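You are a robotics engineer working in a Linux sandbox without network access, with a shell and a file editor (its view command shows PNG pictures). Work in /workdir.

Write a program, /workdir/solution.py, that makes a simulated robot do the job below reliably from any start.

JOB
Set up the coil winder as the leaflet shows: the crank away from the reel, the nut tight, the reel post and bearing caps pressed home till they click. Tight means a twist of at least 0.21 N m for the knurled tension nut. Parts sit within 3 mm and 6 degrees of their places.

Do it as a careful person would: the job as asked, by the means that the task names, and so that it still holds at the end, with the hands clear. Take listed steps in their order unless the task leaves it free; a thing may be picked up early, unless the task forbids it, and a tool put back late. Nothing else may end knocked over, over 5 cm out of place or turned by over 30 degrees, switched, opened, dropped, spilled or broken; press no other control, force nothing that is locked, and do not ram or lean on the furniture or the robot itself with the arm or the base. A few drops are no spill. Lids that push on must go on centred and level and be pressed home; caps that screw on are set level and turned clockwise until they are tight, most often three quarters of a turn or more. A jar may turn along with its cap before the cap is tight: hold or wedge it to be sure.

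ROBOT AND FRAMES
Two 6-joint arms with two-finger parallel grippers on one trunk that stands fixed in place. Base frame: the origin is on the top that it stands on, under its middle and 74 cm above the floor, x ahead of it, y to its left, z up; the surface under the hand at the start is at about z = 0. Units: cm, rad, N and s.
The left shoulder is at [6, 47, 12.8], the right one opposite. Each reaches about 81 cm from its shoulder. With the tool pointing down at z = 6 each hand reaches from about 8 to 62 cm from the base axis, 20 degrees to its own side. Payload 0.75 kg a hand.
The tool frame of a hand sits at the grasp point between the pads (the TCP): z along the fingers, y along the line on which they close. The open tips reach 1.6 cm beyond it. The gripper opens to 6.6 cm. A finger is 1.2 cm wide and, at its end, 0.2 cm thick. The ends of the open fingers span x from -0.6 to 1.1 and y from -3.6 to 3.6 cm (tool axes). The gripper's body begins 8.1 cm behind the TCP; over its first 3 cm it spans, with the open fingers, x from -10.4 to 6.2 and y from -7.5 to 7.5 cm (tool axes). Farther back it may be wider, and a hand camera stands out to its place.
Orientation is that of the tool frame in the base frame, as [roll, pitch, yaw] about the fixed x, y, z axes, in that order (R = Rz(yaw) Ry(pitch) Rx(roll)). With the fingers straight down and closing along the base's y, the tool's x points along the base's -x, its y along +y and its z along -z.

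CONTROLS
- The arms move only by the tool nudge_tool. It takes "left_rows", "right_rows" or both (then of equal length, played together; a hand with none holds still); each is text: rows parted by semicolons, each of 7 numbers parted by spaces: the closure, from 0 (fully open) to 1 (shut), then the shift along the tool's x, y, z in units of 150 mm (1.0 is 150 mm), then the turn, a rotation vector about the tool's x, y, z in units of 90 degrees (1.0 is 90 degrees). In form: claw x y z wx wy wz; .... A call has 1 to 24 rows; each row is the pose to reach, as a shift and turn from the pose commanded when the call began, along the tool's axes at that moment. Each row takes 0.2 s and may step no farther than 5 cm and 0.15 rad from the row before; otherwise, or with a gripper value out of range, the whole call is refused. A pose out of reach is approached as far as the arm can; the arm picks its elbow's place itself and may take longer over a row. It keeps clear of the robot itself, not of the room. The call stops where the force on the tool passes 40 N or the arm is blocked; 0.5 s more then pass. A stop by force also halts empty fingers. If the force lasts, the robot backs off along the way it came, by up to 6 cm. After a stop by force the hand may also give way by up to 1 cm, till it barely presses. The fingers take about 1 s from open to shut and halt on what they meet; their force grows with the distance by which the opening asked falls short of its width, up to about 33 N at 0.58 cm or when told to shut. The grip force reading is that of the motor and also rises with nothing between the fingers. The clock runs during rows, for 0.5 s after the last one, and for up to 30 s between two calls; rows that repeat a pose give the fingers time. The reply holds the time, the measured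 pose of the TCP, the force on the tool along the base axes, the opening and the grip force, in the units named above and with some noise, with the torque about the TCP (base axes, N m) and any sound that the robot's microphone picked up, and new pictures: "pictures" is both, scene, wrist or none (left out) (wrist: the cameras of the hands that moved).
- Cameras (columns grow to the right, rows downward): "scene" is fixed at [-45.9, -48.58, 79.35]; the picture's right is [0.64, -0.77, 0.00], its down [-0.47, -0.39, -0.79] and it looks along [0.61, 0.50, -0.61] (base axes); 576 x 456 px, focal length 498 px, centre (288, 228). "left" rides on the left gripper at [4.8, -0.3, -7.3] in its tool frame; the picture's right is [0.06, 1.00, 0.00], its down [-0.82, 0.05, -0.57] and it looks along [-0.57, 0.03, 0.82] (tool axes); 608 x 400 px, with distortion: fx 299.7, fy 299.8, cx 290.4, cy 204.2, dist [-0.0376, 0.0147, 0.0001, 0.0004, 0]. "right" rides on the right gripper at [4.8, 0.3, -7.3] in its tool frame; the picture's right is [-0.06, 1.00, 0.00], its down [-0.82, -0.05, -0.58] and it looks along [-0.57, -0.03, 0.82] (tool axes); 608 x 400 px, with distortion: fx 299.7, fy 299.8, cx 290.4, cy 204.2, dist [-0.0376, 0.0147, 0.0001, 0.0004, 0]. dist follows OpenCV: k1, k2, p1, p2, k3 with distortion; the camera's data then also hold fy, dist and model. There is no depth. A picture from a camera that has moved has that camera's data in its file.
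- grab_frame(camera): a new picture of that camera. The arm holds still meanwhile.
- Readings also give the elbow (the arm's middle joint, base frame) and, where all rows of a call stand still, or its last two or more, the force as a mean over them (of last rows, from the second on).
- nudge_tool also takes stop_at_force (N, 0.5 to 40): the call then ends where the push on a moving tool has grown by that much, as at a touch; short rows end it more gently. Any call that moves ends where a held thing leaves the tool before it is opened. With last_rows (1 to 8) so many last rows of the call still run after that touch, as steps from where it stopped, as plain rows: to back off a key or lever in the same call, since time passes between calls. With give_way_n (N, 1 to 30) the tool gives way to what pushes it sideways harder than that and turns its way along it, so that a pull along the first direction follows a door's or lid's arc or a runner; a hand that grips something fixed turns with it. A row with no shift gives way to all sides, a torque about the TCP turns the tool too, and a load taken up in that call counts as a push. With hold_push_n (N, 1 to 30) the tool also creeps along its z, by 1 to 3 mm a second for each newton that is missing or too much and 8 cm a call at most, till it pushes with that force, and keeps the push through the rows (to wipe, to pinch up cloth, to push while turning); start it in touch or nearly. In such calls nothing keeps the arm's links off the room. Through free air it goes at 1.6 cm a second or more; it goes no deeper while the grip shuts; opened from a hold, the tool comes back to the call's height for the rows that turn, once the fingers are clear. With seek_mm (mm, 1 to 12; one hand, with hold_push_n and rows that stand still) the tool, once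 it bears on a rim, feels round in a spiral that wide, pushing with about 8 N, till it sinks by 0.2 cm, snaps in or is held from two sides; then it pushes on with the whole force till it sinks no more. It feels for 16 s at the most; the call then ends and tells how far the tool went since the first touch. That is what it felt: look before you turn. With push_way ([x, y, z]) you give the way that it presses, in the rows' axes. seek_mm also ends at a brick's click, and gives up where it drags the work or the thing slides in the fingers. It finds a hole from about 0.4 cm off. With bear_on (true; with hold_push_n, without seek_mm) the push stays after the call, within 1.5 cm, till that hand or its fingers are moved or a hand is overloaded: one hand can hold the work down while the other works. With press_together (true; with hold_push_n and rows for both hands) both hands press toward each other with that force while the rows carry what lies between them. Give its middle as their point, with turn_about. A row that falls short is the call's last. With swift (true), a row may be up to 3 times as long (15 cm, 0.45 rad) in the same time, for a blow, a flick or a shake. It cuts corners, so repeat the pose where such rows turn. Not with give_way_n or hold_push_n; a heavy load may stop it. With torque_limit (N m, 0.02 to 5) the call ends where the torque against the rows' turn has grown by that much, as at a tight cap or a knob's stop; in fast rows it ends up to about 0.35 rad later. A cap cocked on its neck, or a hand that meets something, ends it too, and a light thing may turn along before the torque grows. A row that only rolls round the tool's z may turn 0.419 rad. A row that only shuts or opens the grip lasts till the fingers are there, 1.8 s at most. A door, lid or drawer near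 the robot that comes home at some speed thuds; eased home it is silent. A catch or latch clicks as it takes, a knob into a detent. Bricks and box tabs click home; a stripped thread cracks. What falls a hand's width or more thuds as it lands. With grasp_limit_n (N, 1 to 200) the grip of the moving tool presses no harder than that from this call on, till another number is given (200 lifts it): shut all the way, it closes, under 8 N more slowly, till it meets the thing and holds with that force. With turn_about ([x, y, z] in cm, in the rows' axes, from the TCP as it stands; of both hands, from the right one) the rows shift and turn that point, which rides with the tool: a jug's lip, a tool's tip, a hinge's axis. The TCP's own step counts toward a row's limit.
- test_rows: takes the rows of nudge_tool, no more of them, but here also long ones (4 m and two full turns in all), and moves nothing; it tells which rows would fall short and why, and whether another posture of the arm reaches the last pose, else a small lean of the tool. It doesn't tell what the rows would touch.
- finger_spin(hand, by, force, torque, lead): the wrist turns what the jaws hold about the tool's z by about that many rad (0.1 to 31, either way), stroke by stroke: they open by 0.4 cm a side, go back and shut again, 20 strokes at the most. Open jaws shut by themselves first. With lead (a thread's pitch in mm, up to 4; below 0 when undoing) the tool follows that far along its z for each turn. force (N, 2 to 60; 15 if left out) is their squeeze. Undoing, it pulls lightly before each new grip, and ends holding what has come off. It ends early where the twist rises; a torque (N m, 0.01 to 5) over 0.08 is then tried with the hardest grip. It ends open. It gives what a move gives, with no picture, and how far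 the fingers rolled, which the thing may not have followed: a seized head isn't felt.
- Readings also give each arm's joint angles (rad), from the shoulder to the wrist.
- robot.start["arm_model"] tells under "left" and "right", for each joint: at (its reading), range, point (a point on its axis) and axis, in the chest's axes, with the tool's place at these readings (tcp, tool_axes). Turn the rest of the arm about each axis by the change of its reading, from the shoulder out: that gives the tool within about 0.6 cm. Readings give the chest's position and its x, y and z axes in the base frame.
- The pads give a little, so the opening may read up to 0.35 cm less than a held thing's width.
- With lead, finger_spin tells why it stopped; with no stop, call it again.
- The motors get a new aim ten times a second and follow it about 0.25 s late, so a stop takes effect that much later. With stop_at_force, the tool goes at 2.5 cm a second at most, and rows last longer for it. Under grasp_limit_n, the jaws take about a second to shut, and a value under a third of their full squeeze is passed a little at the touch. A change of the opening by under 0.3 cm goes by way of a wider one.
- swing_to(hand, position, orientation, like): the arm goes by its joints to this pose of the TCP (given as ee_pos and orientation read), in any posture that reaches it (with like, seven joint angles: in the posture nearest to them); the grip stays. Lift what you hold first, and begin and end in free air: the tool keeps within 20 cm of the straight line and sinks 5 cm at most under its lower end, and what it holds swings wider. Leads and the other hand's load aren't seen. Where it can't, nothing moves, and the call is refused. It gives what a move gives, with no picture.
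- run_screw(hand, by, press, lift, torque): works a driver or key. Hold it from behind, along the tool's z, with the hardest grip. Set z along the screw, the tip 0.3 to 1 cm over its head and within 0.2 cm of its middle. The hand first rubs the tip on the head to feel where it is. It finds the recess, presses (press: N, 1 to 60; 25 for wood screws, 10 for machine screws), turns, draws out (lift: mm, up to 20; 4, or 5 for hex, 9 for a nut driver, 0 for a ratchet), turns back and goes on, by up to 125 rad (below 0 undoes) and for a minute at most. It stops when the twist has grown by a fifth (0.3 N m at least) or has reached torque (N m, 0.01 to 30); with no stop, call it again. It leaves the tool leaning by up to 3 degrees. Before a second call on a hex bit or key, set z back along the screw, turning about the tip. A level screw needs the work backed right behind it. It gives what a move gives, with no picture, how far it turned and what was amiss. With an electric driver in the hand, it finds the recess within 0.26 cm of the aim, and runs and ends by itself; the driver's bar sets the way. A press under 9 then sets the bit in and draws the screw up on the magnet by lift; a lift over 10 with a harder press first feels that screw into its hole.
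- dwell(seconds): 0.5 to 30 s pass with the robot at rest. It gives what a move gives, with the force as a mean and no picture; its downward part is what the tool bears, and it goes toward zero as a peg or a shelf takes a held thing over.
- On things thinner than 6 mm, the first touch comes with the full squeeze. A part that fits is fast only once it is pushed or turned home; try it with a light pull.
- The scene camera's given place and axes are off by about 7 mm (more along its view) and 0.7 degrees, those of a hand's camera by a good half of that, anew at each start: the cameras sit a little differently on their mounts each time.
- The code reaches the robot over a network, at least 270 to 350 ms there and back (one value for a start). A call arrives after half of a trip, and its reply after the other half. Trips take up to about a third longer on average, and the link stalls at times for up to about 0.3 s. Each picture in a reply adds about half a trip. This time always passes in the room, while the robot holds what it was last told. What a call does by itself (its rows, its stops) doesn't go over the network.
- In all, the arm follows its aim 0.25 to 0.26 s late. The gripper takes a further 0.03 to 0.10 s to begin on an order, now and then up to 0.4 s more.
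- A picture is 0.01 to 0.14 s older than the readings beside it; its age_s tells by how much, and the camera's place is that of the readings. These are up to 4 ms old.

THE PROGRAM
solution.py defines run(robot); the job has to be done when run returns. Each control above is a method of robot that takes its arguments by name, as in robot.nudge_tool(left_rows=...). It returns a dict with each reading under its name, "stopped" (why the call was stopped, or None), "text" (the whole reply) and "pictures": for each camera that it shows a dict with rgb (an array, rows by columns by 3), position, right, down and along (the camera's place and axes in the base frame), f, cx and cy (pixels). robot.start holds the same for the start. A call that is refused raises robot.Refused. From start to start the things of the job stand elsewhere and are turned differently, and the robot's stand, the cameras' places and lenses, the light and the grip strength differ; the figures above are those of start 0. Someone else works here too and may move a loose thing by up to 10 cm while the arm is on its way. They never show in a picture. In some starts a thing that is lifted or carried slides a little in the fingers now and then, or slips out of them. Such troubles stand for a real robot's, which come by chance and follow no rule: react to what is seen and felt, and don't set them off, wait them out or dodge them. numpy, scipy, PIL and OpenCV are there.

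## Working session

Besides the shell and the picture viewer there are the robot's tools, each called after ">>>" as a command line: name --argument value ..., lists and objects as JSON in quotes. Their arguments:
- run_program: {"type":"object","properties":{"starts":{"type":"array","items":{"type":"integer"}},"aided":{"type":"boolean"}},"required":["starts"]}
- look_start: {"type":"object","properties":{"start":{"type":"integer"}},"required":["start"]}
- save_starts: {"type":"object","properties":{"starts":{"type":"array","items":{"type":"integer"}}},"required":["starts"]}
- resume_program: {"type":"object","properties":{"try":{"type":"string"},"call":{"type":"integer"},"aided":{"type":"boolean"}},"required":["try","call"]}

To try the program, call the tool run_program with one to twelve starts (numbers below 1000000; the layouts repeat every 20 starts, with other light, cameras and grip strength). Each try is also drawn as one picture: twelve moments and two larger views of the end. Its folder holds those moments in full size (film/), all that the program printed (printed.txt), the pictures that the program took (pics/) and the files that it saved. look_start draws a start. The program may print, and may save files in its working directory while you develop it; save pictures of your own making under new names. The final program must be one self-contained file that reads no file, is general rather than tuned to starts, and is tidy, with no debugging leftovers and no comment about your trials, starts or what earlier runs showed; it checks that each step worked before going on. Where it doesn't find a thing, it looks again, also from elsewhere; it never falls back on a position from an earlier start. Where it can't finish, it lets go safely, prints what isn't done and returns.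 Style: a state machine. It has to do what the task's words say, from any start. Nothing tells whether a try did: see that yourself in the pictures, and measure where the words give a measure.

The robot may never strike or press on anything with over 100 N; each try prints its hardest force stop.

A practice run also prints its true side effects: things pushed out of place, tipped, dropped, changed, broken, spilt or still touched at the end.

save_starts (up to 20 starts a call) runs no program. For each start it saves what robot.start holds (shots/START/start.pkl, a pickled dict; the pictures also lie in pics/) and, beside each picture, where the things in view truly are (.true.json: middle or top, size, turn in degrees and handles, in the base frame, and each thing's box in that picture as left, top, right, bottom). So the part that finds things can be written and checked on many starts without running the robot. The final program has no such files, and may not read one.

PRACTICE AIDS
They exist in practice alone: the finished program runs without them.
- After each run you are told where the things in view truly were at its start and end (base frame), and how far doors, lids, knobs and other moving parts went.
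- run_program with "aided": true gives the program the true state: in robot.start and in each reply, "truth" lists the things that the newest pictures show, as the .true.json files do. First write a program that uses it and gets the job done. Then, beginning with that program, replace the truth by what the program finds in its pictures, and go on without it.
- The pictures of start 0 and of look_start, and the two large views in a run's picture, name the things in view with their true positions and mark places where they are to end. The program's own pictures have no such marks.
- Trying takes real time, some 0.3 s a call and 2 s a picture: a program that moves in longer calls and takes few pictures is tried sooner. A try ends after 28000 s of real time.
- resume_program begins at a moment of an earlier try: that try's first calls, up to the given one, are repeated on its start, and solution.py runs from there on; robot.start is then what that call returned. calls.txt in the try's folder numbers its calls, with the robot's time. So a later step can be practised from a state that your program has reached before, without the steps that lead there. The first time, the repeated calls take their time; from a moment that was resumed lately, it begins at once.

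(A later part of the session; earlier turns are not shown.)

```bash
cd /workdir && cat src/g_bench.py src/h_plan.py
```

```text
# ----------------------------------------------------------------------- keeping clear of things

PAD = np.array([0.38, 0.0, 1.0])
PLATE_BODY = block(PLATE_HALF, -PLATE_TOP, 0)
# The empty rack and the mandrel's cradle, in the frame of the plate that they are screwed down with.
RACK = block((5.0, 7.3), -PLATE_TOP, -0.55, (7.55, 25.5))
CRADLE = [block((1.8, 6.4), -PLATE_TOP, -1.9, (6.0, -25.5))]
CRADLE += [block((1.8, 0.7), -PLATE_TOP, 0.9, (6.0, y)) for y in (-19.8, -31.2)]
IN_CRADLE = Pose([6.0, -25.5, 0.6], rot(90 * DEG * X))
# The robot's camera mast: its foot, and the pole that leans back from it.
MAST = [(turned((5.2, 0), (5.2, 11)), Pose()), (turned((3.6, 0), (3.6, 52)), Pose([0, 0, 8], rot(-18 * DEG * Y)))]
ARM_FOOT = [turned((10.6, 0), (10.6, 2.2)), turned((7.0, 0), (7.0, 17))]


def hand_spheres(opening):
    """Spheres (x, y, z, radius) that cover the hand, with a margin, in the tool's frame."""
    spheres = []
    for back in (0, 0.4, 0.8, 1.3, 1.9, 2.6, 3.4, 4.3, 5.3, 6.6, 8.2):
        spread, radius = min(back, 6.6), 0.06 + 0.07 * back
        for x in np.linspace(-0.15 - 0.39 * spread, 0.92 + 0.28 * spread, 3):
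            for y in (radius, 0.2 + 0.42 * spread):
                spheres += [(x, side * (opening / 2 + y), 1.6 - back, radius) for side in (-1, 1)]
    spheres += [(x, y, -9.5, 2.2) for x in (-2.3, 1.2) for y in np.linspace(-6.6, 6.6, 7)]
    spheres += [(x, y, -12.2, 3.2) for x in (-6, -10) for y in (-1, 1)]
    spheres += [(4.8, 0, -7.6, 2.4), (3, 0, -8.5, 1.5), (0, 0, -13, 4.5), (0, 0, -17, 4.8), (0, 0, -20, 4.8)]
    return np.array(spheres)


def part_spheres(solid):
    points = np.vstack([piece.corners[::3 if piece.is_round else 1] for piece in solid.pieces])
    return np.c_[np.vstack([points, (points + solid.middle) / 2]), np.full(2 * len(points), 0.1)]


def placed(poses, spheres):
    """Centres of spheres as carried by each of the poses."""
    return spheres[:, :3] @ np.swapaxes(poses.R, -1, -2) + poses.p[..., None, :]


class Bench:
    """What is known to be on the bench."""

    def __init__(self, arms):
        self.pose, self.clutter, self.parts = None, None, []
        self.others = MAST + [(piece, Pose(arm.model.shoulder * [1, 1, 0])) for arm in arms for piece in ARM_FOOT]

    def missing(self):
        return [kind for kind in KINDS if sum(part.kind is kind for part in self.parts) < kind.count]

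    def loose(self):
        return [part for part in self.parts if not part.fitted]

    def obstacles(self, skip):
        fixed = [(piece, self.pose) for piece in [PLATE_BODY, RACK] + CRADLE] if self.pose else []
        return self.others + fixed + [(piece, part.pose) for part in self.parts if part not in skip
                                      for piece in part.kind.solid.pieces]

    def floor(self, points):
        """The points on the bench top, the plate or the rack that lie under these."""
        local, height = self.pose.inv()(points), 0
        for piece in (PLATE_BODY, RACK):
            over = (abs(local - piece.middle) < piece.half)[..., :2].all(-1)
            height = np.where(over, 2 * piece.half[2], height)
        return points * [1, 1, 0] + height[..., None] * Z

    def gap(self, centres, radii, skip=(), enough=3.0):
        """For each set of spheres its least distance from anything but the bench top, up to `enough`."""
        least = np.where((centres[..., 2] < radii).any(-1), -1.0, enough)
        low, high = centres.min((0, 1)), centres.max((0, 1))
        for piece, pose in self.obstacles(skip):
            corners, margin = pose(piece.corners), enough + radii.max()
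            if (corners.min(0) < high + margin).all() and (corners.max(0) > low - margin).all():
                near = (centres[..., 2] - radii).min(0) < corners[:, 2].max() + enough
                distances = piece.distance(pose.inv()(centres[:, near])) - radii[near]
                least = np.minimum(least, distances.min(-1, initial=enough))
        return least

    def clearance(self, arm, q, spheres, skip=()):
        """The gap round an arm and its hand at each row of joint angles; negative where a row is NaN."""
        result, good = np.full(len(q), -9.0), ~np.isnan(q).any(-1)
        if good.any():
            model = arm.model
            _, joints, axes = model.chain(q[good] + model.errors[:6])
            elbow, wrist = joints[:, 2], joints[:, 4]
            heel = elbow - 5 * unit(np.cross(axes[:, 2], elbow - model.shoulder))
            links = np.stack([heel] + [elbow + (wrist - elbow) * share for share in np.arange(0, 1, 0.17)], 1)
            centres = np.concatenate([placed(model.tool(q[good]), spheres), links], 1)
            radii = np.r_[spheres[:, 3], 2.2, 5.5, 5, 4.5, 4, 4, 4]
            result[good] = self.gap(centres, radii, skip)
            if self.clutter:
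                result[good] = np.minimum(result[good], (self.clutter.distance(centres) - radii).min(-1))
        return result

    def hider(self, subject):
        """A test for which points of `subject` the other things hide from a view."""
        def hidden(points, view):
            eye, inward = view.pose.p, self.pose.inv()
            result = np.any([piece.hides(inward(points + 0.02 * Z), inward(eye))
                             for piece in (PLATE_BODY, RACK)], 0)
            rays = unit(points - eye)
            for part in self.parts:
                close = norm(np.cross(rays, part.middle - eye)) < part.kind.solid.radius
                if part is not subject and close.any():
                    result[close] |= part.hides(points[close], eye)
            return result
        return hidden


def raised(arm, q, height, farthest):
    """Joint angles with the hand lifted to a height and drawn in, or pushed out, to suit it."""
    model = arm.model
    tool, points, _ = model.chain(q + model.errors[:6])
    wrist = points[4] - model.shoulder
    rise = wrist[2] + max(0, height - tool.p[2])
    out = np.clip(norm(wrist[:2]), 29, min(farthest, math.sqrt(max((WRIST_REACH - 2) ** 2 - rise ** 2, 900))))
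    bend = math.acos(min(1, math.hypot(out, rise) / ARM_LENGTH))
    shoulder, elbow = np.array([math.atan2(out, rise) - bend - 0.2, 2 * bend + 0.2]) - model.errors[1:3]
    pitch = np.clip(q[[1, 2, 4]].sum() - shoulder - elbow, 0.4, model.limits[4, 1] - 0.1)
    return np.array([q[0], shoulder, elbow, q[3], pitch, q[5]])


def route(bench, arm, goal, spheres, skip=()):
    """Rows of joint angles that take the hand to `goal` clear of everything."""
    start, best = arm.goal, (-np.inf, None)
    ends = bench.clearance(arm, np.array([start, goal]), spheres, skip)
    for height, farthest in [(None, None), (13, 60), (18, 60), (24, 60), (24, 40), (30, 32)]:
        stops = [start, goal] if height is None else [start, raised(arm, start, height, farthest),
                                                      raised(arm, goal, height, farthest), goal]
        fine = np.vstack([arm.rows_between(a, b, 1.5) for a, b in zip(stops, stops[1:])])
        along = np.cumsum(norm(np.diff(fine, axis=0, prepend=[start]) * [40, 40, 30, 20, 20, 4]))
        wanted = np.minimum(1.5, np.minimum(ends[0] + 0.15 * along, ends[1] + 0.15 * (along[-1] - along)) - 0.2)
        spare = (bench.clearance(arm, fine, spheres, skip) - wanted).min()
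        if spare > best[0]:
            best = spare, np.vstack([arm.rows_between(a, b) for a, b in zip(stops, stops[1:])])
        if spare >= 0:
            break
    if best[0] < -1.0:
        raise Setback(f"the {arm.name} arm has no clear way")
    return best[1]


# ---------------------------------------------------------------------------------- planning a move

LEANS = np.add.outer([0, 90, 180, 270], [0, 10, -10, 20, -20, 35, -35, 45]).ravel() * DEG
EASY_MOVE, EXTRA_MOVE = 3.0, 2.5
LIFT = 4.0
SIGHT = rot(-25 * DEG * Y) @ Z


@dataclass
class Move:
    """Takes a part from `source` to `target`, with the tool at `hold` in the part's frame."""
    part: Part
    arm: Arm
    source: Pose
    hold: Pose
    width: float
    opening: float
    cost: float
    target: Pose = None
    to_seat: bool = False


def cheapest(moves):
    return min(filter(None, moves), key=lambda move: move.cost, default=None)


def workable(tools, slant=5.5 * DEG):
    """Which tool poses point down enough and close along a level line."""
    return (tools.R[..., 2, 2] < -math.cos(57 * DEG)) & (abs(tools.R[..., 2, 1]) < slant)


def hand_costs(bench, arm, tools, opening, lift, skip=()):
    """How awkward each tool pose is, counting the way up from it; infinite where it is impossible."""
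    spheres = hand_spheres(opening)
    low, high = arm.model.joints_for(tools), arm.model.joints_for(tools + lift * Z)
    low[np.isnan(high)] = high[np.isnan(low)] = np.nan
    gap = np.minimum(bench.clearance(arm, low, spheres, skip), bench.clearance(arm, high, spheres, skip))
    stretch = norm(tools.p + lift * Z - HAND_LENGTH * tools.R[..., 2] - arm.model.shoulder)
    roll = np.maximum(abs(low[:, 5]), abs(high[:, 5]))
    cost = 4 * np.exp(-gap / 0.3) - 0.2 * gap + 0.2 * np.maximum(stretch - 55, 0) + 0.05 * roll
    return np.where((gap > 0) & (stretch < WRIST_REACH - 0.6) & (roll < 2.85), cost, np.inf)


def lean_costs(tools):
    return 1.5 * np.arccos(np.clip(-tools.R[..., 2, 2], -1, 1)) + 8 * abs(tools.R[..., 2, 1])


def holds(kind, pose):
    """Ways to pinch a part: the poses that it may be taken to have, the tool's pose for each, and the width."""
    poses = pose @ kind.turnings
    if kind.reversible and abs(pose.R[2, 2]) < 0.99:
        poses = Pose.stack([*poses, *(poses @ Pose(kind.solid.height * Z, rot(math.pi * X)))])
    floor = pose(kind.solid.corners)[:, 2].min()
    for (height, direction, width), lean in itertools.product(kind.pinches, LEANS):
        axes = rot((direction - math.pi / 2) * Z) @ rot(lean * Y) @ TOOL_DOWN
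        hold, spheres = Pose(height * Z - axes @ PAD, axes), hand_spheres(width)
        sources, body = poses[workable(poses @ hold, 25 * DEG if kind.turns == 2 else 5.5 * DEG)], spheres[:, 3] > 1
        if len(sources.p) and (kind.solid.distance(hold(spheres[body, :3])) > spheres[body, 3] + 0.5).all():
            tools = sources @ hold
            lowest = placed(tools, spheres[:12])[..., 2].min(-1, keepdims=True)
            yield sources, tools + np.maximum(floor + 0.13 - lowest, 0) * Z, width


def pickups(bench, arms, part, pose, skip=()):
    """The best way to take a part from a pose for each arm, pinch and lean, cheapest first."""
    moves = []
    for (sources, tools, width), arm in itertools.product(holds(part.kind, pose), arms):
        openings = np.minimum(width + np.array([1.6, 0.7]), FULL_OPENING)
        costs = lean_costs(tools) + [hand_costs(bench, arm, tools, opening, LIFT, [part, *skip]) + penalty
                                     for opening, penalty in zip(openings, (0, 0.7))]
        tight, k = np.unravel_index(costs.argmin(), costs.shape)
        if costs.min() < np.inf:
            moves.append(Move(part, arm, sources[k], sources[k].inv() @ tools[k], width, openings[tight], costs.min()))
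    return sorted(moves, key=lambda move: move.cost)


def deliver(bench, moves, places, lift):
    """The cheapest of the pickups completed by one of the places, or None."""
    best = None
    for move in moves:
        if best and move.cost - 0.6 > best.cost:
            break
        targets = Pose.stack(places)[:, None] @ move.part.kind.turnings
        targets = targets[workable(targets @ move.hold)]
        tools = targets @ move.hold
        costs = move.cost + lean_costs(tools) + hand_costs(
            bench, move.arm, tools, min(move.width + 0.9, FULL_OPENING), lift, [move.part])
        if costs.min(initial=np.inf) < (best.cost if best else np.inf):
            best = replace(move, cost=costs.min(), target=targets[costs.argmin()])
    return best


def free_spots(bench, part, up):
    """Level places between the arms, well apart and best first, with room for a part to rest."""
    radius = norm(part.kind.resting(up, (0, 0, 0))(part.kind.solid.corners)[:, :2]).max()
    spots = bench.floor(floor_grid(((8, -30), (41, 31)), 1.5).reshape(-1, 3))
    rims = bench.floor(spots[:, None] + circle(radius + 1.5, count=12))
    holes = bench.pose([(*hole, 0) for hole in (POST_SOCKET, *PIN_HOLES, *UPRIGHT_SOCKETS)])
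    room = np.minimum(bench.clutter.distance(spots), norm(spots[:, None] - holes).min(1) - 0.5)
    for piece, pose in bench.obstacles([part]):
        room = np.where(spots[:, 2] < pose(piece.corners)[:, 2].max() - 0.2,
                        np.minimum(room, piece.distance(pose.inv()(spots + 0.4 * Z))), room)
    good = (room > radius + 1.5) & (rims[..., 2] == spots[:, 2:]).all(1)
    order = np.argsort(0.25 * norm(spots[:, :2] - [19, 0]) - np.minimum(room - radius, 4))
    chosen = []
    for spot in spots[order[good[order]]]:
        if all(norm(spot - other) > 7 for other in chosen):
            chosen.append(spot)
    return chosen[:7]


def set_downs(bench, moves, part):
    """Moves that put a part on a free spot, upright ones first."""
    for up in part.kind.ups if moves else ():
        for spot in free_spots(bench, part, up):
            for yaws in np.arange(0, 360, 20).reshape(1 if up is Z else 6, -1) * DEG:
                move = deliver(bench, moves, [part.kind.resting(up, spot, yaw) for yaw in yaws], LIFT)
                if move:
                    yield move


def plan(bench, arms, part, step):
    """The next move toward a step's seat: straight there, to a free spot first, or a neighbour out of the way."""
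    seat, lift = [bench.pose @ step.seat], step.depth + 2
    moves = pickups(bench, arms, part, part.pose)
    best = deliver(bench, moves, seat, lift)
    best = best and replace(best, to_seat=True)
    for count, first in enumerate(set_downs(bench, moves, part)):
        if best and best.cost < EASY_MOVE + 0.8 * count:
            break
        second = deliver(bench, pickups(bench, arms, part, first.target), seat, lift)
        first.cost += EXTRA_MOVE + (second.cost if second else 30 + 5 * first.target.tilt)
        best = cheapest([best, first])
    for other in sorted(bench.parts, key=lambda other: norm(other.middle - part.middle))[1:4]:
        if not best and not other.fitted and len(pickups(bench, arms, part, part.pose, [other])) > len(moves):
            best = cheapest(itertools.islice(set_downs(bench, pickups(bench, arms, other, other.pose), other), 4))
            best = best and replace(best, cost=50)
    return best


def viewpoints(bench, arms, point, distance, slant, count):
    """An arm, and tool poses from which its camera sees a point from different sides."""
    sides = np.arange(0, 360, 15) * DEG
    axes = rot(sides[:, None] * Z) @ TOOL_DOWN @ rot((25 * DEG - slant) * Y)
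    options = []
    for arm in arms:
        tools = Pose(point - axes @ (arm.model.mount.p + distance * SIGHT), axes)
        costs, chosen, total = hand_costs(bench, arm, tools, FULL_OPENING, 1), [], 0
        while len(chosen) < count and costs.min() < 1.5 + len(chosen):
            chosen.append(costs.argmin())
            total += costs.min() - 10
            apart = abs(wrap(sides - sides[chosen[-1]]))
            costs = costs + np.where(apart < 0.6, np.inf, np.maximum(1.5 - apart, 0))
        chosen.sort(key=lambda k: arm.joints_for(tools[k])[5])
        options.append((total, arm, [tools[k] for k in chosen]))
    return min(options, key=lambda option: option[0])[1:]
```

```bash
cd /workdir && cat src/i_find.py src/j_crew.py
```

```text
# -------------------------------------------------------------------------------- finding the parts

CELL = 1 / 3
LEVELS = 0.8 * np.arange(1, 10)
BENCH_AREA = ((-6, -62), (58, 62))
ON_FLOOR = np.array([1, 1, 0.004, 0.0005, 0.0005, 0.3])
IN_HAND = np.array([0.07, 0.07, 0.04, 0.007, 0.007, 0.007])


def floor_grid(area, cell=CELL):
    (x0, y0), (x1, y1) = area
    return np.stack(np.broadcast_arrays(np.arange(x0, x1, cell)[:, None], np.arange(y0, y1, cell), 0.0), -1)


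def votes(views, colours, points, unseen=0.0):
    """For each colour the share of the views, near ones counting more, in which each point has it."""
    total, weight = np.float32(0.02 * unseen), np.float32(0.02)
    for view in views:
        local = view.local(points).astype(np.float32)
        pixels = view.lens.project(local).astype(np.float32)
        nearness = (sample(view.free, pixels) == 255) * (local[..., 2] > 2) * (900 / (local ** 2).sum(-1))
        total = total + nearness / 255 * np.array([sample(view.colours[colour], pixels) for colour in colours])
        weight = weight + nearness
    return total / weight


def template(kind, up):
    """Level slices that are positive in a resting part and negative round it."""
    reach = math.ceil(kind.solid.radius + 1.5)
    grid = floor_grid(((-reach, -reach), (reach + CELL / 2, reach + CELL / 2))) + LEVELS[:, None, None, None] * Z
    inside = kind.solid.distance(kind.resting(up, (0, 0, 0)).inv()(grid)) < 0.05
    inside = inside[inside.any((1, 2))]
    around = np.array([abs(CELL * ndimage.distance_transform_edt(~level) - 1) < 0.5 for level in inside])
    return (inside / inside.sum() - 0.8 * around / around.sum()).astype(np.float32)


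def guesses(kind, up, agreed, floor, vacant, most):
    """Poses in which a part may rest, from where the views agree on its colour."""
    slices = template(kind, up)
    middle = np.subtract(slices.shape[1:], 1) / 2
    yaws = np.arange(0, 1 if kind.turns > 2 and up is Z else 180, 12)
    for flip in (0,) if kind.reversible or abs(up[2]) == 1 else (0, 180):
        turns = [cv2.getRotationMatrix2D(middle, float(yaw + flip), 1) for yaw in yaws]
        scores = np.array([sum(cv2.filter2D(level, -1, cv2.warpAffine(shape, turn, shape.shape))
                               for level, shape in zip(agreed, slices)) for turn in turns])
        best = scores.max(0) * vacant
        peaks = np.argwhere((best == ndimage.maximum_filter(best, 7)) & (best > 0.1))
        for i, j in sorted(peaks, key=lambda peak: -best[tuple(peak)])[:most]:
            yield kind.resting(up, floor[i, j], (yaws[scores[:, i, j].argmax()] + flip) * DEG)


def views_of(bench, part, views, most=6, share=0.5):
    """The nearest views that show a good share of a part."""
    points, hidden = part.pose(part.kind.solid.inner), bench.hider(part)
    near = sorted(views, key=lambda view: norm(view.pose.p - part.middle))
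    shown = (view for view in near if view.shows(points).mean() > share and hidden(points, view).mean() < 1 - share)
    return list(itertools.islice(shown, most))


def spill(part, view):
    """The share of the band round a part's outline that has the part's colour too."""
    corners = cv2.convexHull(view.project(part.corners).astype(np.float32))[:, 0]
    sides = np.roll(corners, -1, 0) - corners
    band = corners + sides * np.array([0.2, 0.5, 0.8])[:, None, None] + 4 * unit(sides)[:, ::-1] * [1, -1]
    return np.average(sample(view.colours[part.kind.colour], band).mean(0), weights=norm(sides) + 1e-6) / 255


def likeness(kind, fit, views):
    """From 0 to 1, how well both the edges and the colour of a fitted part agree with the views."""
    share = votes(views, [kind.colour], fit.pose(kind.solid.inner)).mean()
    if kind.colour not in ("brass", "blue", "orange"):
        return float(fit.support * ramp(share, 0.05, 0.35))
    return float(fit.support * ramp(share, 0.1, 0.65) * (1 - np.mean([spill(Part(kind, fit.pose), view) for view in views])))


def best_fit(bench, part, views, spread=0.0, reaches=(6, 3, 2), sigma=ON_FLOOR):
    """Fits a resting part from starts up to `spread` cm off; gives its likeness and the fit."""
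    steps = [np.zeros(6)]
    if spread:
        steps += [np.r_[shift, 0, 0, 0] for shift in circle(spread, count=6)]
        if part.kind.turns == 2 or part.pose.tilt > 0.5:
            steps += [np.r_[0, 0, 0, 0, 0, spread * turn] for turn in (-0.8, -0.4, 0.4, 0.8)]
    fits = [fit_shape(part.kind.solid, Pose(part.middle).moved(step) @ Pose(-part.middle) @ part.pose,
                      views, sigma, reaches, bench.hider(part)) for step in steps]
    return max(((likeness(part.kind, fit, views), fit) for fit in fits), key=lambda pair: pair[0])


def floor_sigma(part):
    """How a resting part may differ from its pose, as far as a view from above can tell."""
    return ON_FLOOR * [1, 1, 1, 1, 1, 0.001 if part.kind.turns > 2 and part.pose.tilt < 0.5 else 1]


def in_hand(part, view):
    """The pose of a part in the fingers; it is taken to have slid only where that fits clearly better."""
    options = []
    for slide in np.arange(-0.5, 1.6, 0.25):
        sigma = IN_HAND * [1, 1, 2 if slide else 1, 1, 1, 1]
        fit = fit_shape(part.kind.solid, part.pose + slide * view.tool.R[:, 2], [view], sigma, (6, 3, 2, 2), axes=view.tool.R)
        options.append((fit.support - 0.12 * bool(slide), fit))
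    note("held", np.array([a for a, _ in options]), (view.tool.inv() @ max(options, key=lambda o: o[0])[1].pose).minus(view.tool.inv() @ part.pose) * MM)  #dev
    show("held " + part.kind.name, view, (part.kind.solid, part.pose), (part.kind.solid, max(options, key=lambda o: o[0])[1].pose))  #dev
    return max(options, key=lambda option: option[0])[1].pose


def covered(views, floor):
    """Where hardly a view shows the bare bench or plate."""
    return votes(views, ["wood", "green"], floor).sum(0) < 0.25


def overlap(part, other):
    inner = other.pose.inv()(part.pose(part.kind.solid.inner))
    return (other.kind.solid.distance(inner) < 0).mean() > 0.08


def find_parts(bench, views, area, likely):
    """Adds the missing parts that the views show within an area: first the plain ones, then the doubtful.

    `likely` lists kinds with poses off the floor that are tried as well.
    """
    floor, colours = bench.floor(floor_grid(area)), list({kind.colour for kind in bench.missing()})
    agreed = dict(zip(colours, np.stack([votes(views, colours, floor + height * Z) for height in LEVELS], 1)))
    bulk = CELL * ndimage.distance_transform_edt(covered(views, floor)) > 4
    beside_bulk = CELL * ndimage.distance_transform_edt(~bulk) > 4
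    for most, spread, least in ((5, 0, 0.68), (12, 0.5, 0.52)):
        vacant = beside_bulk & (bench.gap((floor + 0.9 * Z).reshape(-1, 1, 3), np.zeros(1)) > 0).reshape(bulk.shape)
        tries = [Part(kind, pose) for kind in bench.missing() for up in kind.ups
                 for pose in guesses(kind, up, agreed[kind.colour], floor, vacant, most)]
        found = []
        for part in tries + [Part(kind, pose, 0.15) for kind, pose in likely if kind in bench.missing()]:
            near = views_of(bench, part, views)
            if len(near) > 1:
                score, fit = best_fit(bench, part, near)
                if spread and score > 0.22:
                    score, fit = best_fit(bench, part, near, spread)
                found.append(Part(part.kind, fit.pose, score + part.likeness))
        for part in sorted(found, key=lambda part: -part.likeness):
            if part.likeness > least and part.kind in bench.missing() and not any(
                    overlap(part, other) or overlap(other, part) for other in bench.parts):
                bench.parts.append(part)


def bare_wood(bench, view):
    """A copy of a view with the known things blanked out and only broad patches counted as wood."""
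    view = copy.copy(view)
    view.colours = {"wood": cv2.morphologyEx(view.colours["wood"], cv2.MORPH_OPEN, np.ones((7, 7)))}
    view.free = view.free.copy()
    for piece, pose in bench.obstacles(()):
        corners = view.local(pose(piece.corners))
        if corners[:, 2].min() > 1:
            outline = cv2.convexHull(view.lens.project(corners).round().astype(np.int32))
            cv2.fillPoly(view.free, [outline], 0)
            cv2.polylines(view.free, [outline], True, 0, 9)
    return view


class Clutter:
    """The room that the leaflet, the wall and other things may fill, carved out of the survey's views."""
    STEP, AREA = 0.5, ((19, -74), (66, 74))

    def __init__(self, bench, views):
        views = [bare_wood(bench, view) for view in views]
        floor, heights = floor_grid(self.AREA, self.STEP), np.arange(0, 32, self.STEP)
        filled = votes(views, ["wood"], floor, unseen=1)[0] < 0.25
        labels = ndimage.label(filled)[0]
        filled &= np.bincount(labels.ravel())[labels] > 30
        leaflet, top = self.leaflet_top(filled, floor, bench.pose.p[1]), np.zeros(filled.shape)
        for height in heights:
            filled[filled] = votes(views, ["wood"], floor[filled] + height * Z)[0] < 0.25
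            top += self.STEP * filled
        empty = heights >= np.where(leaflet > 0, leaflet, top)[..., None]
        self.field = (self.STEP * (ndimage.distance_transform_edt(empty) - 0.5)).astype(np.float32)

    @staticmethod
    def leaflet_top(filled, floor, middle):
        """The height of the leaflet, which leans back from a straight foot behind the plate; zero beside it."""
        front = floor[filled.argmax(0), np.arange(filled.shape[1]), :2].astype(np.float32)
        aside = abs(front[:, 1] - middle)
        along, point = cv2.fitLine(front[aside < 16], cv2.DIST_L1, 0, 0.01, 0.01).reshape(2, 2)
        back = np.sign(along[1]) * np.array([along[1], -along[0]])
        foot = front[(abs((front - point) @ back) < 0.8) & (aside < 28) & filled.any(0)] @ along
        if len(foot) < 50:
            return np.zeros(filled.shape)
        within = abs(floor[..., :2] @ along - (foot.min() + foot.max()) / 2) < np.ptp(foot) / 2 + 0.5
        return within * np.clip(0.8 + 1.85 * (floor[..., :2] - point) @ back, 0, 28)

    def distance(self, points):
        cells = (points - np.r_[self.AREA[0], 0]) / self.STEP
        return ndimage.map_coordinates(self.field, np.moveaxis(cells, -1, 0), order=1, mode="nearest")


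# ------------------------------------------------------------------- going about and looking around

# Places of the left hand for its survey, mirrored for the right: distance and azimuth from the
# shoulder, and the hand's turn from that azimuth (degrees).
SURVEY = [(28, -10, 60), (22, -30, 120), (34, -40, 90), (34, -50, 60), (40, -50, 35), (28, -30, 20),
          (34, -60, 10), (28, -60, -30), (34, -60, -60), (34, -60, -90), (28, -40, -120), (24, -10, -120)]
# Attitudes in which it calibrates on the plate: turn, pitch and roll (degrees), and the camera's height.
CALIBRATION = [(-130, 0, 0, 19), (-80, -15, 12, 24), (-40, 0, -15, 19), (0, -20, 0, 25),
               (-15, 0, 0, 18), (30, 0, 15, 20), (80, -15, -12, 24), (130, 0, 0, 19)]
PLAIN, DOUBTFUL, ABSENT = 0.68, 0.45, 0.25


def around(point, reach):
    return point[:2] - reach, point[:2] + reach


class Crew:
    """Both arms, taking turns at the bench."""

    def __init__(self, robot):
        self.arms = [Arm(robot, "right"), Arm(robot, "left")]
        self.bench = Bench(self.arms)

    def travel(self, arm, q, **options):
        spheres, skip = hand_spheres(max(arm.opening, options.get("opening", 0))), []
        if arm.load:
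            load, skip = part_spheres(arm.load.kind.solid), [arm.load]
            spheres = np.vstack([spheres, np.c_[arm.held(load[:, :3]), load[:, 3]]])
        arm.bias = np.zeros(6)
        arm.follow(route(self.bench, arm, q, spheres, skip), **options)

    def park(self, but=None):
        for arm in self.arms:
            if arm is not but and norm(arm.tool.p - arm.parking.p) > 4:
                self.travel(arm, arm.joints_for(arm.parking))

    def view_from(self, arm, pose, **options):
        self.park(but=arm)
        self.travel(arm, arm.joints_for(pose), rest=2, picture=True, **options)
        return arm.look()

    def survey(self, arm, turn=0.0):
        """Views of an arm's half of the bench."""
        views = []
        for distance, azimuth, yaw in np.array(SURVEY) * [1, arm.side * DEG, arm.side * DEG]:
            place = arm.model.shoulder * [1, 1, 0] + rot(azimuth * Z) @ [distance, 0, 24]
            views.append(self.view_from(arm, Pose(place, rot((azimuth + yaw + turn) * Z) @ TOOL_DOWN),
                                        opening=FULL_OPENING))
        return views

    def plate_views(self, arm, middle):
        """Views of the plate with every joint of the wrist in many positions."""
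        views = []
        for yaw, pitch, roll, height in np.array(CALIBRATION) * [arm.side * DEG, DEG, arm.side * DEG, 1]:
            for aside in range(6, 20):
                point = middle + arm.side * aside * Y
                way = point - arm.model.shoulder
                axes = rot((math.atan2(way[1], way[0]) + yaw) * Z) @ rot(-pitch * Y) @ rot(roll * X) @ TOOL_DOWN
                sight = axes @ [-0.3, 0, 0.95]
                pose = Pose(point + sight * height / sight[2] - axes @ arm.model.mount.p, axes)
                if not np.isnan(arm.model.joints_for(Pose.stack([pose, pose + 1.5 * unit(way * [1, 1, 0])]))).any():
                    views.append(self.view_from(arm, pose, opening=FULL_OPENING))
                    break
        return views

    def plate_sightings(self, views, near):
        guesses_by_view = [(view, search_plate([view], near)) for view in views]
        fits = [(view, fit_shape(PLATE, guess, [view], FREE, (20, 12, 6, 3, 2)))
                for view, guess in guesses_by_view if guess]
        return [sighting(view, self.bench, fit) for view, fit in fits if fit.support > 0.7]

    def learn_wood(self, views):
        """Takes each camera's colour of the bench top as its reference."""
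        points = self.bench.floor(floor_grid(((5, -50), (42, 50)), 1))
        points = points[points[..., 2] == 0]
        for arm in self.arms:
            seen = [sample(view.image, view.project(points))[view.shows(points)] for view in views if view.arm is arm]
            arm.wood = np.median(tones(np.vstack(seen)), 0)

    def views_round(self, point, distance, slant, count):
        arm, tools = viewpoints(self.bench, self.arms, point, distance, slant, count)
        return [self.view_from(arm, tool, opening=FULL_OPENING) for tool in tools]

    def view_before(self, arm, part, tool, opening):
        """A view of a part with the hand turned as in the pose `tool` and drawn back from it."""
        sights = arm.model.mount.p + np.array([12, 13.5, 15, 17, 19, 22])[:, None] * SIGHT
        tools = Pose.stack([Pose(part.middle - tool.R @ sight, tool.R) for sight in sights])
        q = arm.model.joints_for(tools) + 0 * arm.model.joints_for(tools + Z)
        clear = self.bench.clearance(arm, q, hand_spheres(FULL_OPENING)) > 0.8
        clear &= placed(tools, hand_spheres(FULL_OPENING)[:12])[..., 2].min(-1) > part.corners[:, 2].max() + 1
        if clear.any():
            return self.view_from(arm, tools[clear.argmax()], opening=FULL_OPENING)
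        return self.view_from(arm, tool + LIFT * Z, opening=opening)

    def forget_gone(self, views):
        """Takes the loose parts off the record that the views should show and do not."""
        for part in self.bench.loose():
            near = [view for view in views_of(self.bench, part, views, share=0.8) if norm(view.pose.p - part.middle) < 30]
            if near and best_fit(self.bench, part, near, 0.4)[0] < ABSENT:
                note("gone", part.kind.name, part.middle)  #dev
                self.bench.parts.remove(part)

    def look_for_parts(self, views, area, likely=()):
        self.forget_gone(views)
        if views and self.bench.missing():
            find_parts(self.bench, views, area, [(MANDREL, self.bench.pose @ IN_CRADLE), *likely])

    def examine(self, part):
        """Finds a part afresh from nearby; what cannot be found again was no part."""
        views = self.views_round(part.middle, 13 + part.kind.solid.radius, 30 * DEG, 3)
        if len(views) > 1:
            self.bench.parts.remove(part)
            known = list(self.bench.parts)
            self.look_for_parts(views, around(part.middle, 5 + part.kind.solid.radius))
            for found in set(self.bench.parts) - set(known):
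                found.examined = True
                note("examined", part.kind.name, part.likeness, found.kind.name, found.likeness, found.middle)  #dev
            for view in views: show("examine", view, (part.kind.solid, part.pose))  #dev
        part.examined = True

    def find_foot(self, post):
        """Finds how the square foot under the post's flange is turned; tells whether that worked."""
        views = self.views_round(post.pose(0.8 * Z), 14, (56 if post.pose.tilt < 0.5 else 30) * DEG, 3)
        if not views:
            return False
        post.pose = best_fit(self.bench, post, views, 0.5)[1].pose
        hidden, inward = self.bench.hider(post), post.pose.inv()

        def not_foot(points, view):
            return hidden(points, view) | (inward(points)[:, 2] > 1.4)

        fits = [fit_shape(POST.solid, post.pose @ level_pose(0, 0, 0, yaw * DEG), views,
                          [0.03, 0.03, 0.03, 0.001, 0.001, 0.2], (4, 2, 2), not_foot, post.pose.R)
                for yaw in range(0, 90, 10)]
        best = max(fits, key=lambda fit: fit.support)
        note("foot", [round(f.support, 2) for f in fits], [round(wrap(f.pose.yaw / DEG, 90), 1) for f in fits], best.count)  #dev
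        for view in views: show("foot", view, (POST.solid, best.pose))  #dev
        post.pose = best.pose
        return best.support > DOUBTFUL
```

```bash
cd /workdir && cat src/a_geometry.py src/d1_solids.py src/d2_parts.py; ps aux | grep tfind | head
```

```text
"""Sets up the coil winder in the order of its leaflet.

Each hand first calibrates itself on the winder's base plate and surveys the bench with its
camera. Parts are found by colour and located by fitting the edges of solid models to the
pictures. A state machine then takes every part through look, pick, fit and check; a part that
lies on its side, or that only the other hand can fit, is first stood on a free spot.

Lengths are in cm, angles in rad, forces in N.
"""
import copy
import itertools
import math
from dataclasses import dataclass, replace
from functools import cached_property

import cv2
import numpy as np
from scipy import ndimage
from scipy.spatial import ConvexHull
from scipy.spatial.transform import Rotation

DEG = math.pi / 180
X, Y, Z = np.eye(3)
TOOL_DOWN = np.diag([-1.0, 1.0, -1.0])


# ------------------------------------------------------------------------------------ geometry

def norm(v):
    return np.linalg.norm(v, axis=-1)


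def unit(v):
    return v / (norm(v)[..., None] + 1e-12)


def wrap(angle, period=2 * math.pi):
    return (angle + period / 2) % period - period / 2


def rot(vector):
    """Rotation matrices of rotation vectors (any leading dimensions)."""
    vector = np.asarray(vector, float)
    return Rotation.from_rotvec(vector.reshape(-1, 3)).as_matrix().reshape(vector.shape + (3,))


def rotvec(matrix):
    return Rotation.from_matrix(matrix.reshape(-1, 3, 3)).as_rotvec().reshape(matrix.shape[:-1])


def turn_onto(a, b):
    """The smallest rotation that takes direction a to direction b."""
    axis = np.cross(a, b)
    return rot(unit(axis) * math.atan2(norm(axis), a @ b))


def apply(matrix, vector):
    return (matrix @ vector[..., None])[..., 0]


class Pose:
    """A rigid transform; p and R may have leading batch dimensions."""

    def __init__(self, p=(0, 0, 0), R=np.eye(3)):
        self.p, self.R = np.array(p, float), np.array(R, float)

    def __matmul__(self, other):
        return Pose(self.p + apply(self.R, other.p), self.R @ other.R)

    def __call__(self, points):
        return np.asarray(points, float) @ self.R.T + self.p

    def __add__(self, shift):
        return Pose(self.p + shift, self.R)

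    def __getitem__(self, index):
        return Pose(self.p[index], self.R[index])

    @staticmethod
    def stack(poses):
        return Pose([a.p for a in poses], [a.R for a in poses])

    def inv(self):
        back = np.swapaxes(self.R, -1, -2)
        return Pose(-apply(back, self.p), back)

    def moved(self, step):
        """Shifted and turned about its own origin by a 6-vector in the outer axes."""
        return Pose(self.p + step[..., :3], rot(step[..., 3:]) @ self.R)

    def minus(self, other):
        """The 6-vector by which `other` has to be moved to become this pose."""
        return np.concatenate([self.p - other.p, rotvec(self.R @ np.swapaxes(other.R, -1, -2))], -1)

    @property
    def yaw(self):
        return math.atan2(self.R[1, 0], self.R[0, 0])

    @property
    def tilt(self):
        return math.acos(np.clip(self.R[2, 2], -1, 1))


def level_pose(x, y, z, yaw=0.0):
    return Pose([x, y, z], rot(yaw * Z))


# --------------------------------------------------------------------------------- solid models

class Piece:
    """A convex body; a round one has its axis along z."""

    def __init__(self, corners, is_round=False):
        self.corners, self.is_round = np.array(corners, float), is_round
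        low, high = self.corners.min(0), self.corners.max(0)
        self.middle, self.half = (low + high) / 2, (high - low) / 2
        self.hull = ConvexHull(self.corners)
        self.planes = np.unique(self.hull.equations.round(6), axis=0)

    def contains(self, points):
        return (points @ self.planes[:, :3].T + self.planes[:, 3] < 0).all(-1)

    def distance(self, points):
        """Signed distance of points from the box or cylinder round the piece."""
        beyond = abs(points - self.middle)
        if self.is_round:
            beyond = np.stack([norm(beyond[..., :2]), beyond[..., 2]], -1)
        beyond = beyond - self.half[-beyond.shape[-1]:]
        return norm(np.maximum(beyond, 0)) + np.minimum(beyond.max(-1), 0)

    def hides(self, points, eye):
        """Whether the piece lies between each point and the eye."""
        start = points @ self.planes[:, :3].T + self.planes[:, 3] + 0.004
        rate = (eye - points) @ self.planes[:, :3].T + 1e-12
        cross = -start / rate
        return np.where(rate < 0, cross, 0).max(1) < np.where(rate > 0, cross, 1).min(1)

    def creases(self, spacing):
        """Points along the edges, each with the edge's direction and its two faces' normals."""
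        hull = self.hull
        for face, neighbours in enumerate(hull.neighbors):
            for corner, other in enumerate(neighbours):
                first, second = hull.equations[[face, other], :3]
                if face < other and first @ second < 0.9999:
                    a, b = self.corners[np.delete(hull.simplices[face], corner)]
                    count = max(1, round(norm(b - a) / spacing))
                    yield from ((a + (b - a) * (k + 0.5) / count, unit(b - a), first, second) for k in range(count))


def turned(*profile, centre=(0, 0)):
    """A round piece through (radius, height) pairs."""
    count = 36 if max(radius for radius, _ in profile) > 1 else 24
    return Piece(np.vstack([circle(radius, z, count, centre) for radius, z in profile]), True)


def block(half, low, high, centre=(0, 0)):
    return Piece(np.vstack([rectangle(centre, half, z) for z in (low, high)]))


def mirrored(half_depth, *outline):
    """Two prisms along y, with an outline of (x, z) pairs and its mirror image."""
    return [Piece([(side * x, y, z) for x, z in outline for y in (-half_depth, half_depth)]) for side in (-1, 1)]


class Solid:
    """A union of convex pieces, perhaps with a bore through it along z."""

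    def __init__(self, *pieces, bore=0.0, spacing=0.2):
        self.pieces, self.bore = pieces, bore
        self.corners = np.vstack([piece.corners for piece in pieces])
        self.bounds = Piece(self.corners, all(piece.is_round for piece in pieces))
        self.middle, self.height = self.bounds.middle, self.corners[:, 2].max()
        self.radius = norm(self.corners - self.middle).max()
        creases = []
        for piece in pieces:
            own = np.array(list(piece.creases(spacing)))
            point, first, second = own[:, 0], 0.01 * own[:, 2], 0.01 * own[:, 3]
            covered = np.zeros((3, len(own)), bool)
            for other in set(pieces) - {piece}:
                covered |= other.contains(point + [first + second, first - second, second - first])
            creases.append(own[~covered.any(0) | (covered[0] & (covered[1] != covered[2]))])
        for z, face in ((0, -Z), (self.height, Z)) if bore else ():
            creases.append([(point, unit(np.cross(Z, point)), face, 0 * Z) for point in circle(bore, z, 20)])
        self.points, self.tangents, self.first, self.second = np.concatenate(creases).transpose(1, 0, 2)
        on_end = np.maximum(abs(self.first[:, 2]), abs(self.second[:, 2])) > 0.99
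        self.sharp = on_end | ((self.first * self.second).sum(1) < 0.6)
        spread = self.middle + self.bounds.half * np.random.default_rng(0).uniform(-1, 1, (4000, 3))
        self.inner = spread[self.distance(spread) < -0.15][:60]

    def distance(self, points):
        return np.min([piece.distance(points) for piece in self.pieces], 0)

    def hides(self, points, eye):
        return np.any([piece.hides(points, eye) for piece in self.pieces], 0)

    def edges(self, eye):
        """The outline and the sharp edges seen from a point given in the solid's own frame."""
        first, second = (((eye - self.points) * normal).sum(1) > 0 for normal in (self.first, self.second))
        seen = (first != second) | (self.sharp & first)
        seen[seen] = ~self.hides(self.points[seen], eye)
        return self.points[seen], self.tangents[seen]


# ------------------------------------------------------------------------------------ the parts

@dataclass(eq=False)
class Kind:
    """A sort of part. Its frame has z along its axis and, but for the mandrel, starts at its foot.

    pinches: where it may be gripped, as (height, direction of the squeeze, width).
    ups:     the directions that point up when it rests on a level floor, as it is fitted first.
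    turns:   in how many ways round its axis it fits.
    """
    name: str
    count: int
    colour: str
    solid: Solid
    pinches: list
    ups: tuple = (Z, X)
    turns: int = 36

    @property
    def reversible(self):
        return self.solid.bore > 0 or len(self.solid.pieces) == 1

    @cached_property
    def turnings(self):
        """The turns about its axis that leave it as it was."""
        return Pose(np.zeros((self.turns, 3)), rot(np.arange(self.turns)[:, None] * 2 * math.pi / self.turns * Z))

    def resting(self, up, place, yaw=0.0):
        """Its pose on the floor point `place`."""
        turn = rot(yaw * Z) @ (rot(math.pi * X) if up[2] == -1 else turn_onto(up, Z))
        middle = turn @ self.solid.middle
        return Pose(np.subtract(place, [middle[0], middle[1], (self.solid.corners @ up).min()]), turn)


PIN = Kind("guide pin", 2, "brass",
           Solid(turned((0.43, 0), (0.6, 0.17), (0.6, 4.43), (0.43, 4.6))), [(3.5, 0, 1.2)])
ROLLER = Kind("guide roller", 2, "white",
              Solid(turned((1.6, 0), (1.6, 0.6), (1.2, 1)), turned((1.2, 1), (1.6, 1.4), (1.6, 2)), bore=0.64),
              [(0.85, 0, 3.2)])
POST = Kind("reel post", 1, "metal",
            Solid(block((0.9, 0.9), 0, 1.5), turned((1.6, 1.5), (1.6, 1.9)),
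                  turned((0.6, 1.9), (0.6, 7.55), (0.48, 7.67)), turned((0.39, 7.67), (0.39, 9.3), (0.3, 9.4))),
            [(6.3, angle * DEG, 1.2) for angle in range(0, 90, 10)], (Z, unit(X - 0.161 * Z)), 4)
DISC = Kind("cork brake disc", 1, "cork", Solid(turned((2.2, 0), (2.2, 0.8)), bore=0.65), [(0.75, 0, 4.4)])
REEL = Kind("copper wire reel", 1, "orange",
            Solid(turned((2.8, 0), (2.8, 0.3)), turned((2.5, 0.3), (2.5, 3.7)), turned((2.8, 3.7), (2.8, 4)), bore=0.7),
            [(3.3, 0, 5.6)])
COLLAR = Kind("blue collar", 1, "blue", Solid(turned((1.6, 0), (1.6, 1.2)), bore=0.65), [(0.8, 0, 3.2)])
NUT = Kind("knurled tension nut", 1, "brass",
           Solid(turned((1.37, 0), (1.49, 0.12), (1.49, 1.28), (1.37, 1.4)), bore=0.47), [(0.9, 0, 3.0)])
UPRIGHT = Kind("winder upright", 2, "metal",
               Solid(block((1.5, 0.8), 0, 1.6), block((2, 0.8), 1.6, 6.4),
                     *mirrored(0.8, (0.54, 6.4), (2, 6.4), (2, 7.7), (1.9, 7.8), (0.73, 7.8), (0.54, 7.61))),
               [(5.2, 90 * DEG, 1.6), (6.0, 0, 4.0)], (Z, Y, X, -Z), 2)
MANDREL = Kind("crank mandrel", 1, "metal",
               Solid(turned((0.5, -7.15), (0.5, -4.75)), turned((1, -4.75), (1, 4.75)),
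                     turned((0.5, 4.75), (0.5, 7.45)), turned((2.3, 7.45), (2.3, 8.45)), spacing=0.35),
               [(1.0, 0, 2.0)], (unit(X + 0.107 * Z),))
CAP = Kind("bearing cap", 2, "black",
           Solid(Piece([*block((2.4, 0.9), 0.8, 1.7).corners, *rectangle((0, 0), (2.3, 0.8), 1.8)]),
                 *mirrored(0.9, (2.06, 0.8), (2.4, 0.8), (2.4, 0), (2.18, 0), (2.06, 0.12))),
           [(1.35, 90 * DEG, 1.8), (1.0, 0, 4.8)], (Z, Y, -Z, X), 2)
KINDS = (PIN, ROLLER, POST, DISC, REEL, COLLAR, NUT, UPRIGHT, MANDREL, CAP)


@dataclass(eq=False)
class Part:
    kind: Kind
    pose: Pose
    likeness: float = 0.0
    examined: bool = False
    fitted: bool = False

    @property
    def middle(self):
        return self.pose(self.kind.solid.middle)

    @property
    def corners(self):
        return self.pose(self.kind.solid.corners)

    def hides(self, points, eye):
        inward = self.pose.inv()
        return self.kind.solid.hides(inward(points), inward(eye))


@dataclass(eq=False)
class Step:
    """A part's seat in the plate's frame, how far it slides to get there, and whether it clicks home."""
    kind: Kind
    seat: Pose
    depth: float
    clicks: bool = False


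NUT_TRAVEL, NUT_PITCH = 0.75, 0.125
LEAFLET = [*(Step(PIN, Pose([*hole, -1.6]), 1.6) for hole in PIN_HOLES),
           *(Step(ROLLER, Pose([*hole, 0]), 3.0) for hole in PIN_HOLES),
           Step(POST, Pose([*POST_SOCKET, -1.5]), 1.5, True),
           Step(DISC, Pose([*POST_SOCKET, 0.4]), 7.5),
           Step(REEL, Pose([*POST_SOCKET, 1.2]), 6.7),
           Step(COLLAR, Pose([*POST_SOCKET, 5.2]), 2.7),
           Step(NUT, Pose([*POST_SOCKET, 6.4 + NUT_TRAVEL]), 0.8),
           *(Step(UPRIGHT, Pose([*socket, -1.6]), 1.6) for socket in UPRIGHT_SOCKETS),
           Step(MANDREL, Pose([*np.mean(UPRIGHT_SOCKETS, 0), 5.3], rot(90 * DEG * X)), 1.4),
           *(Step(CAP, Pose([*socket, 5.4]), 0.8, True) for socket in UPRIGHT_SOCKETS)]
agent     7186  0.0  0.0   4320  2644 ?        S    16:51   0:00 grep tfind
```

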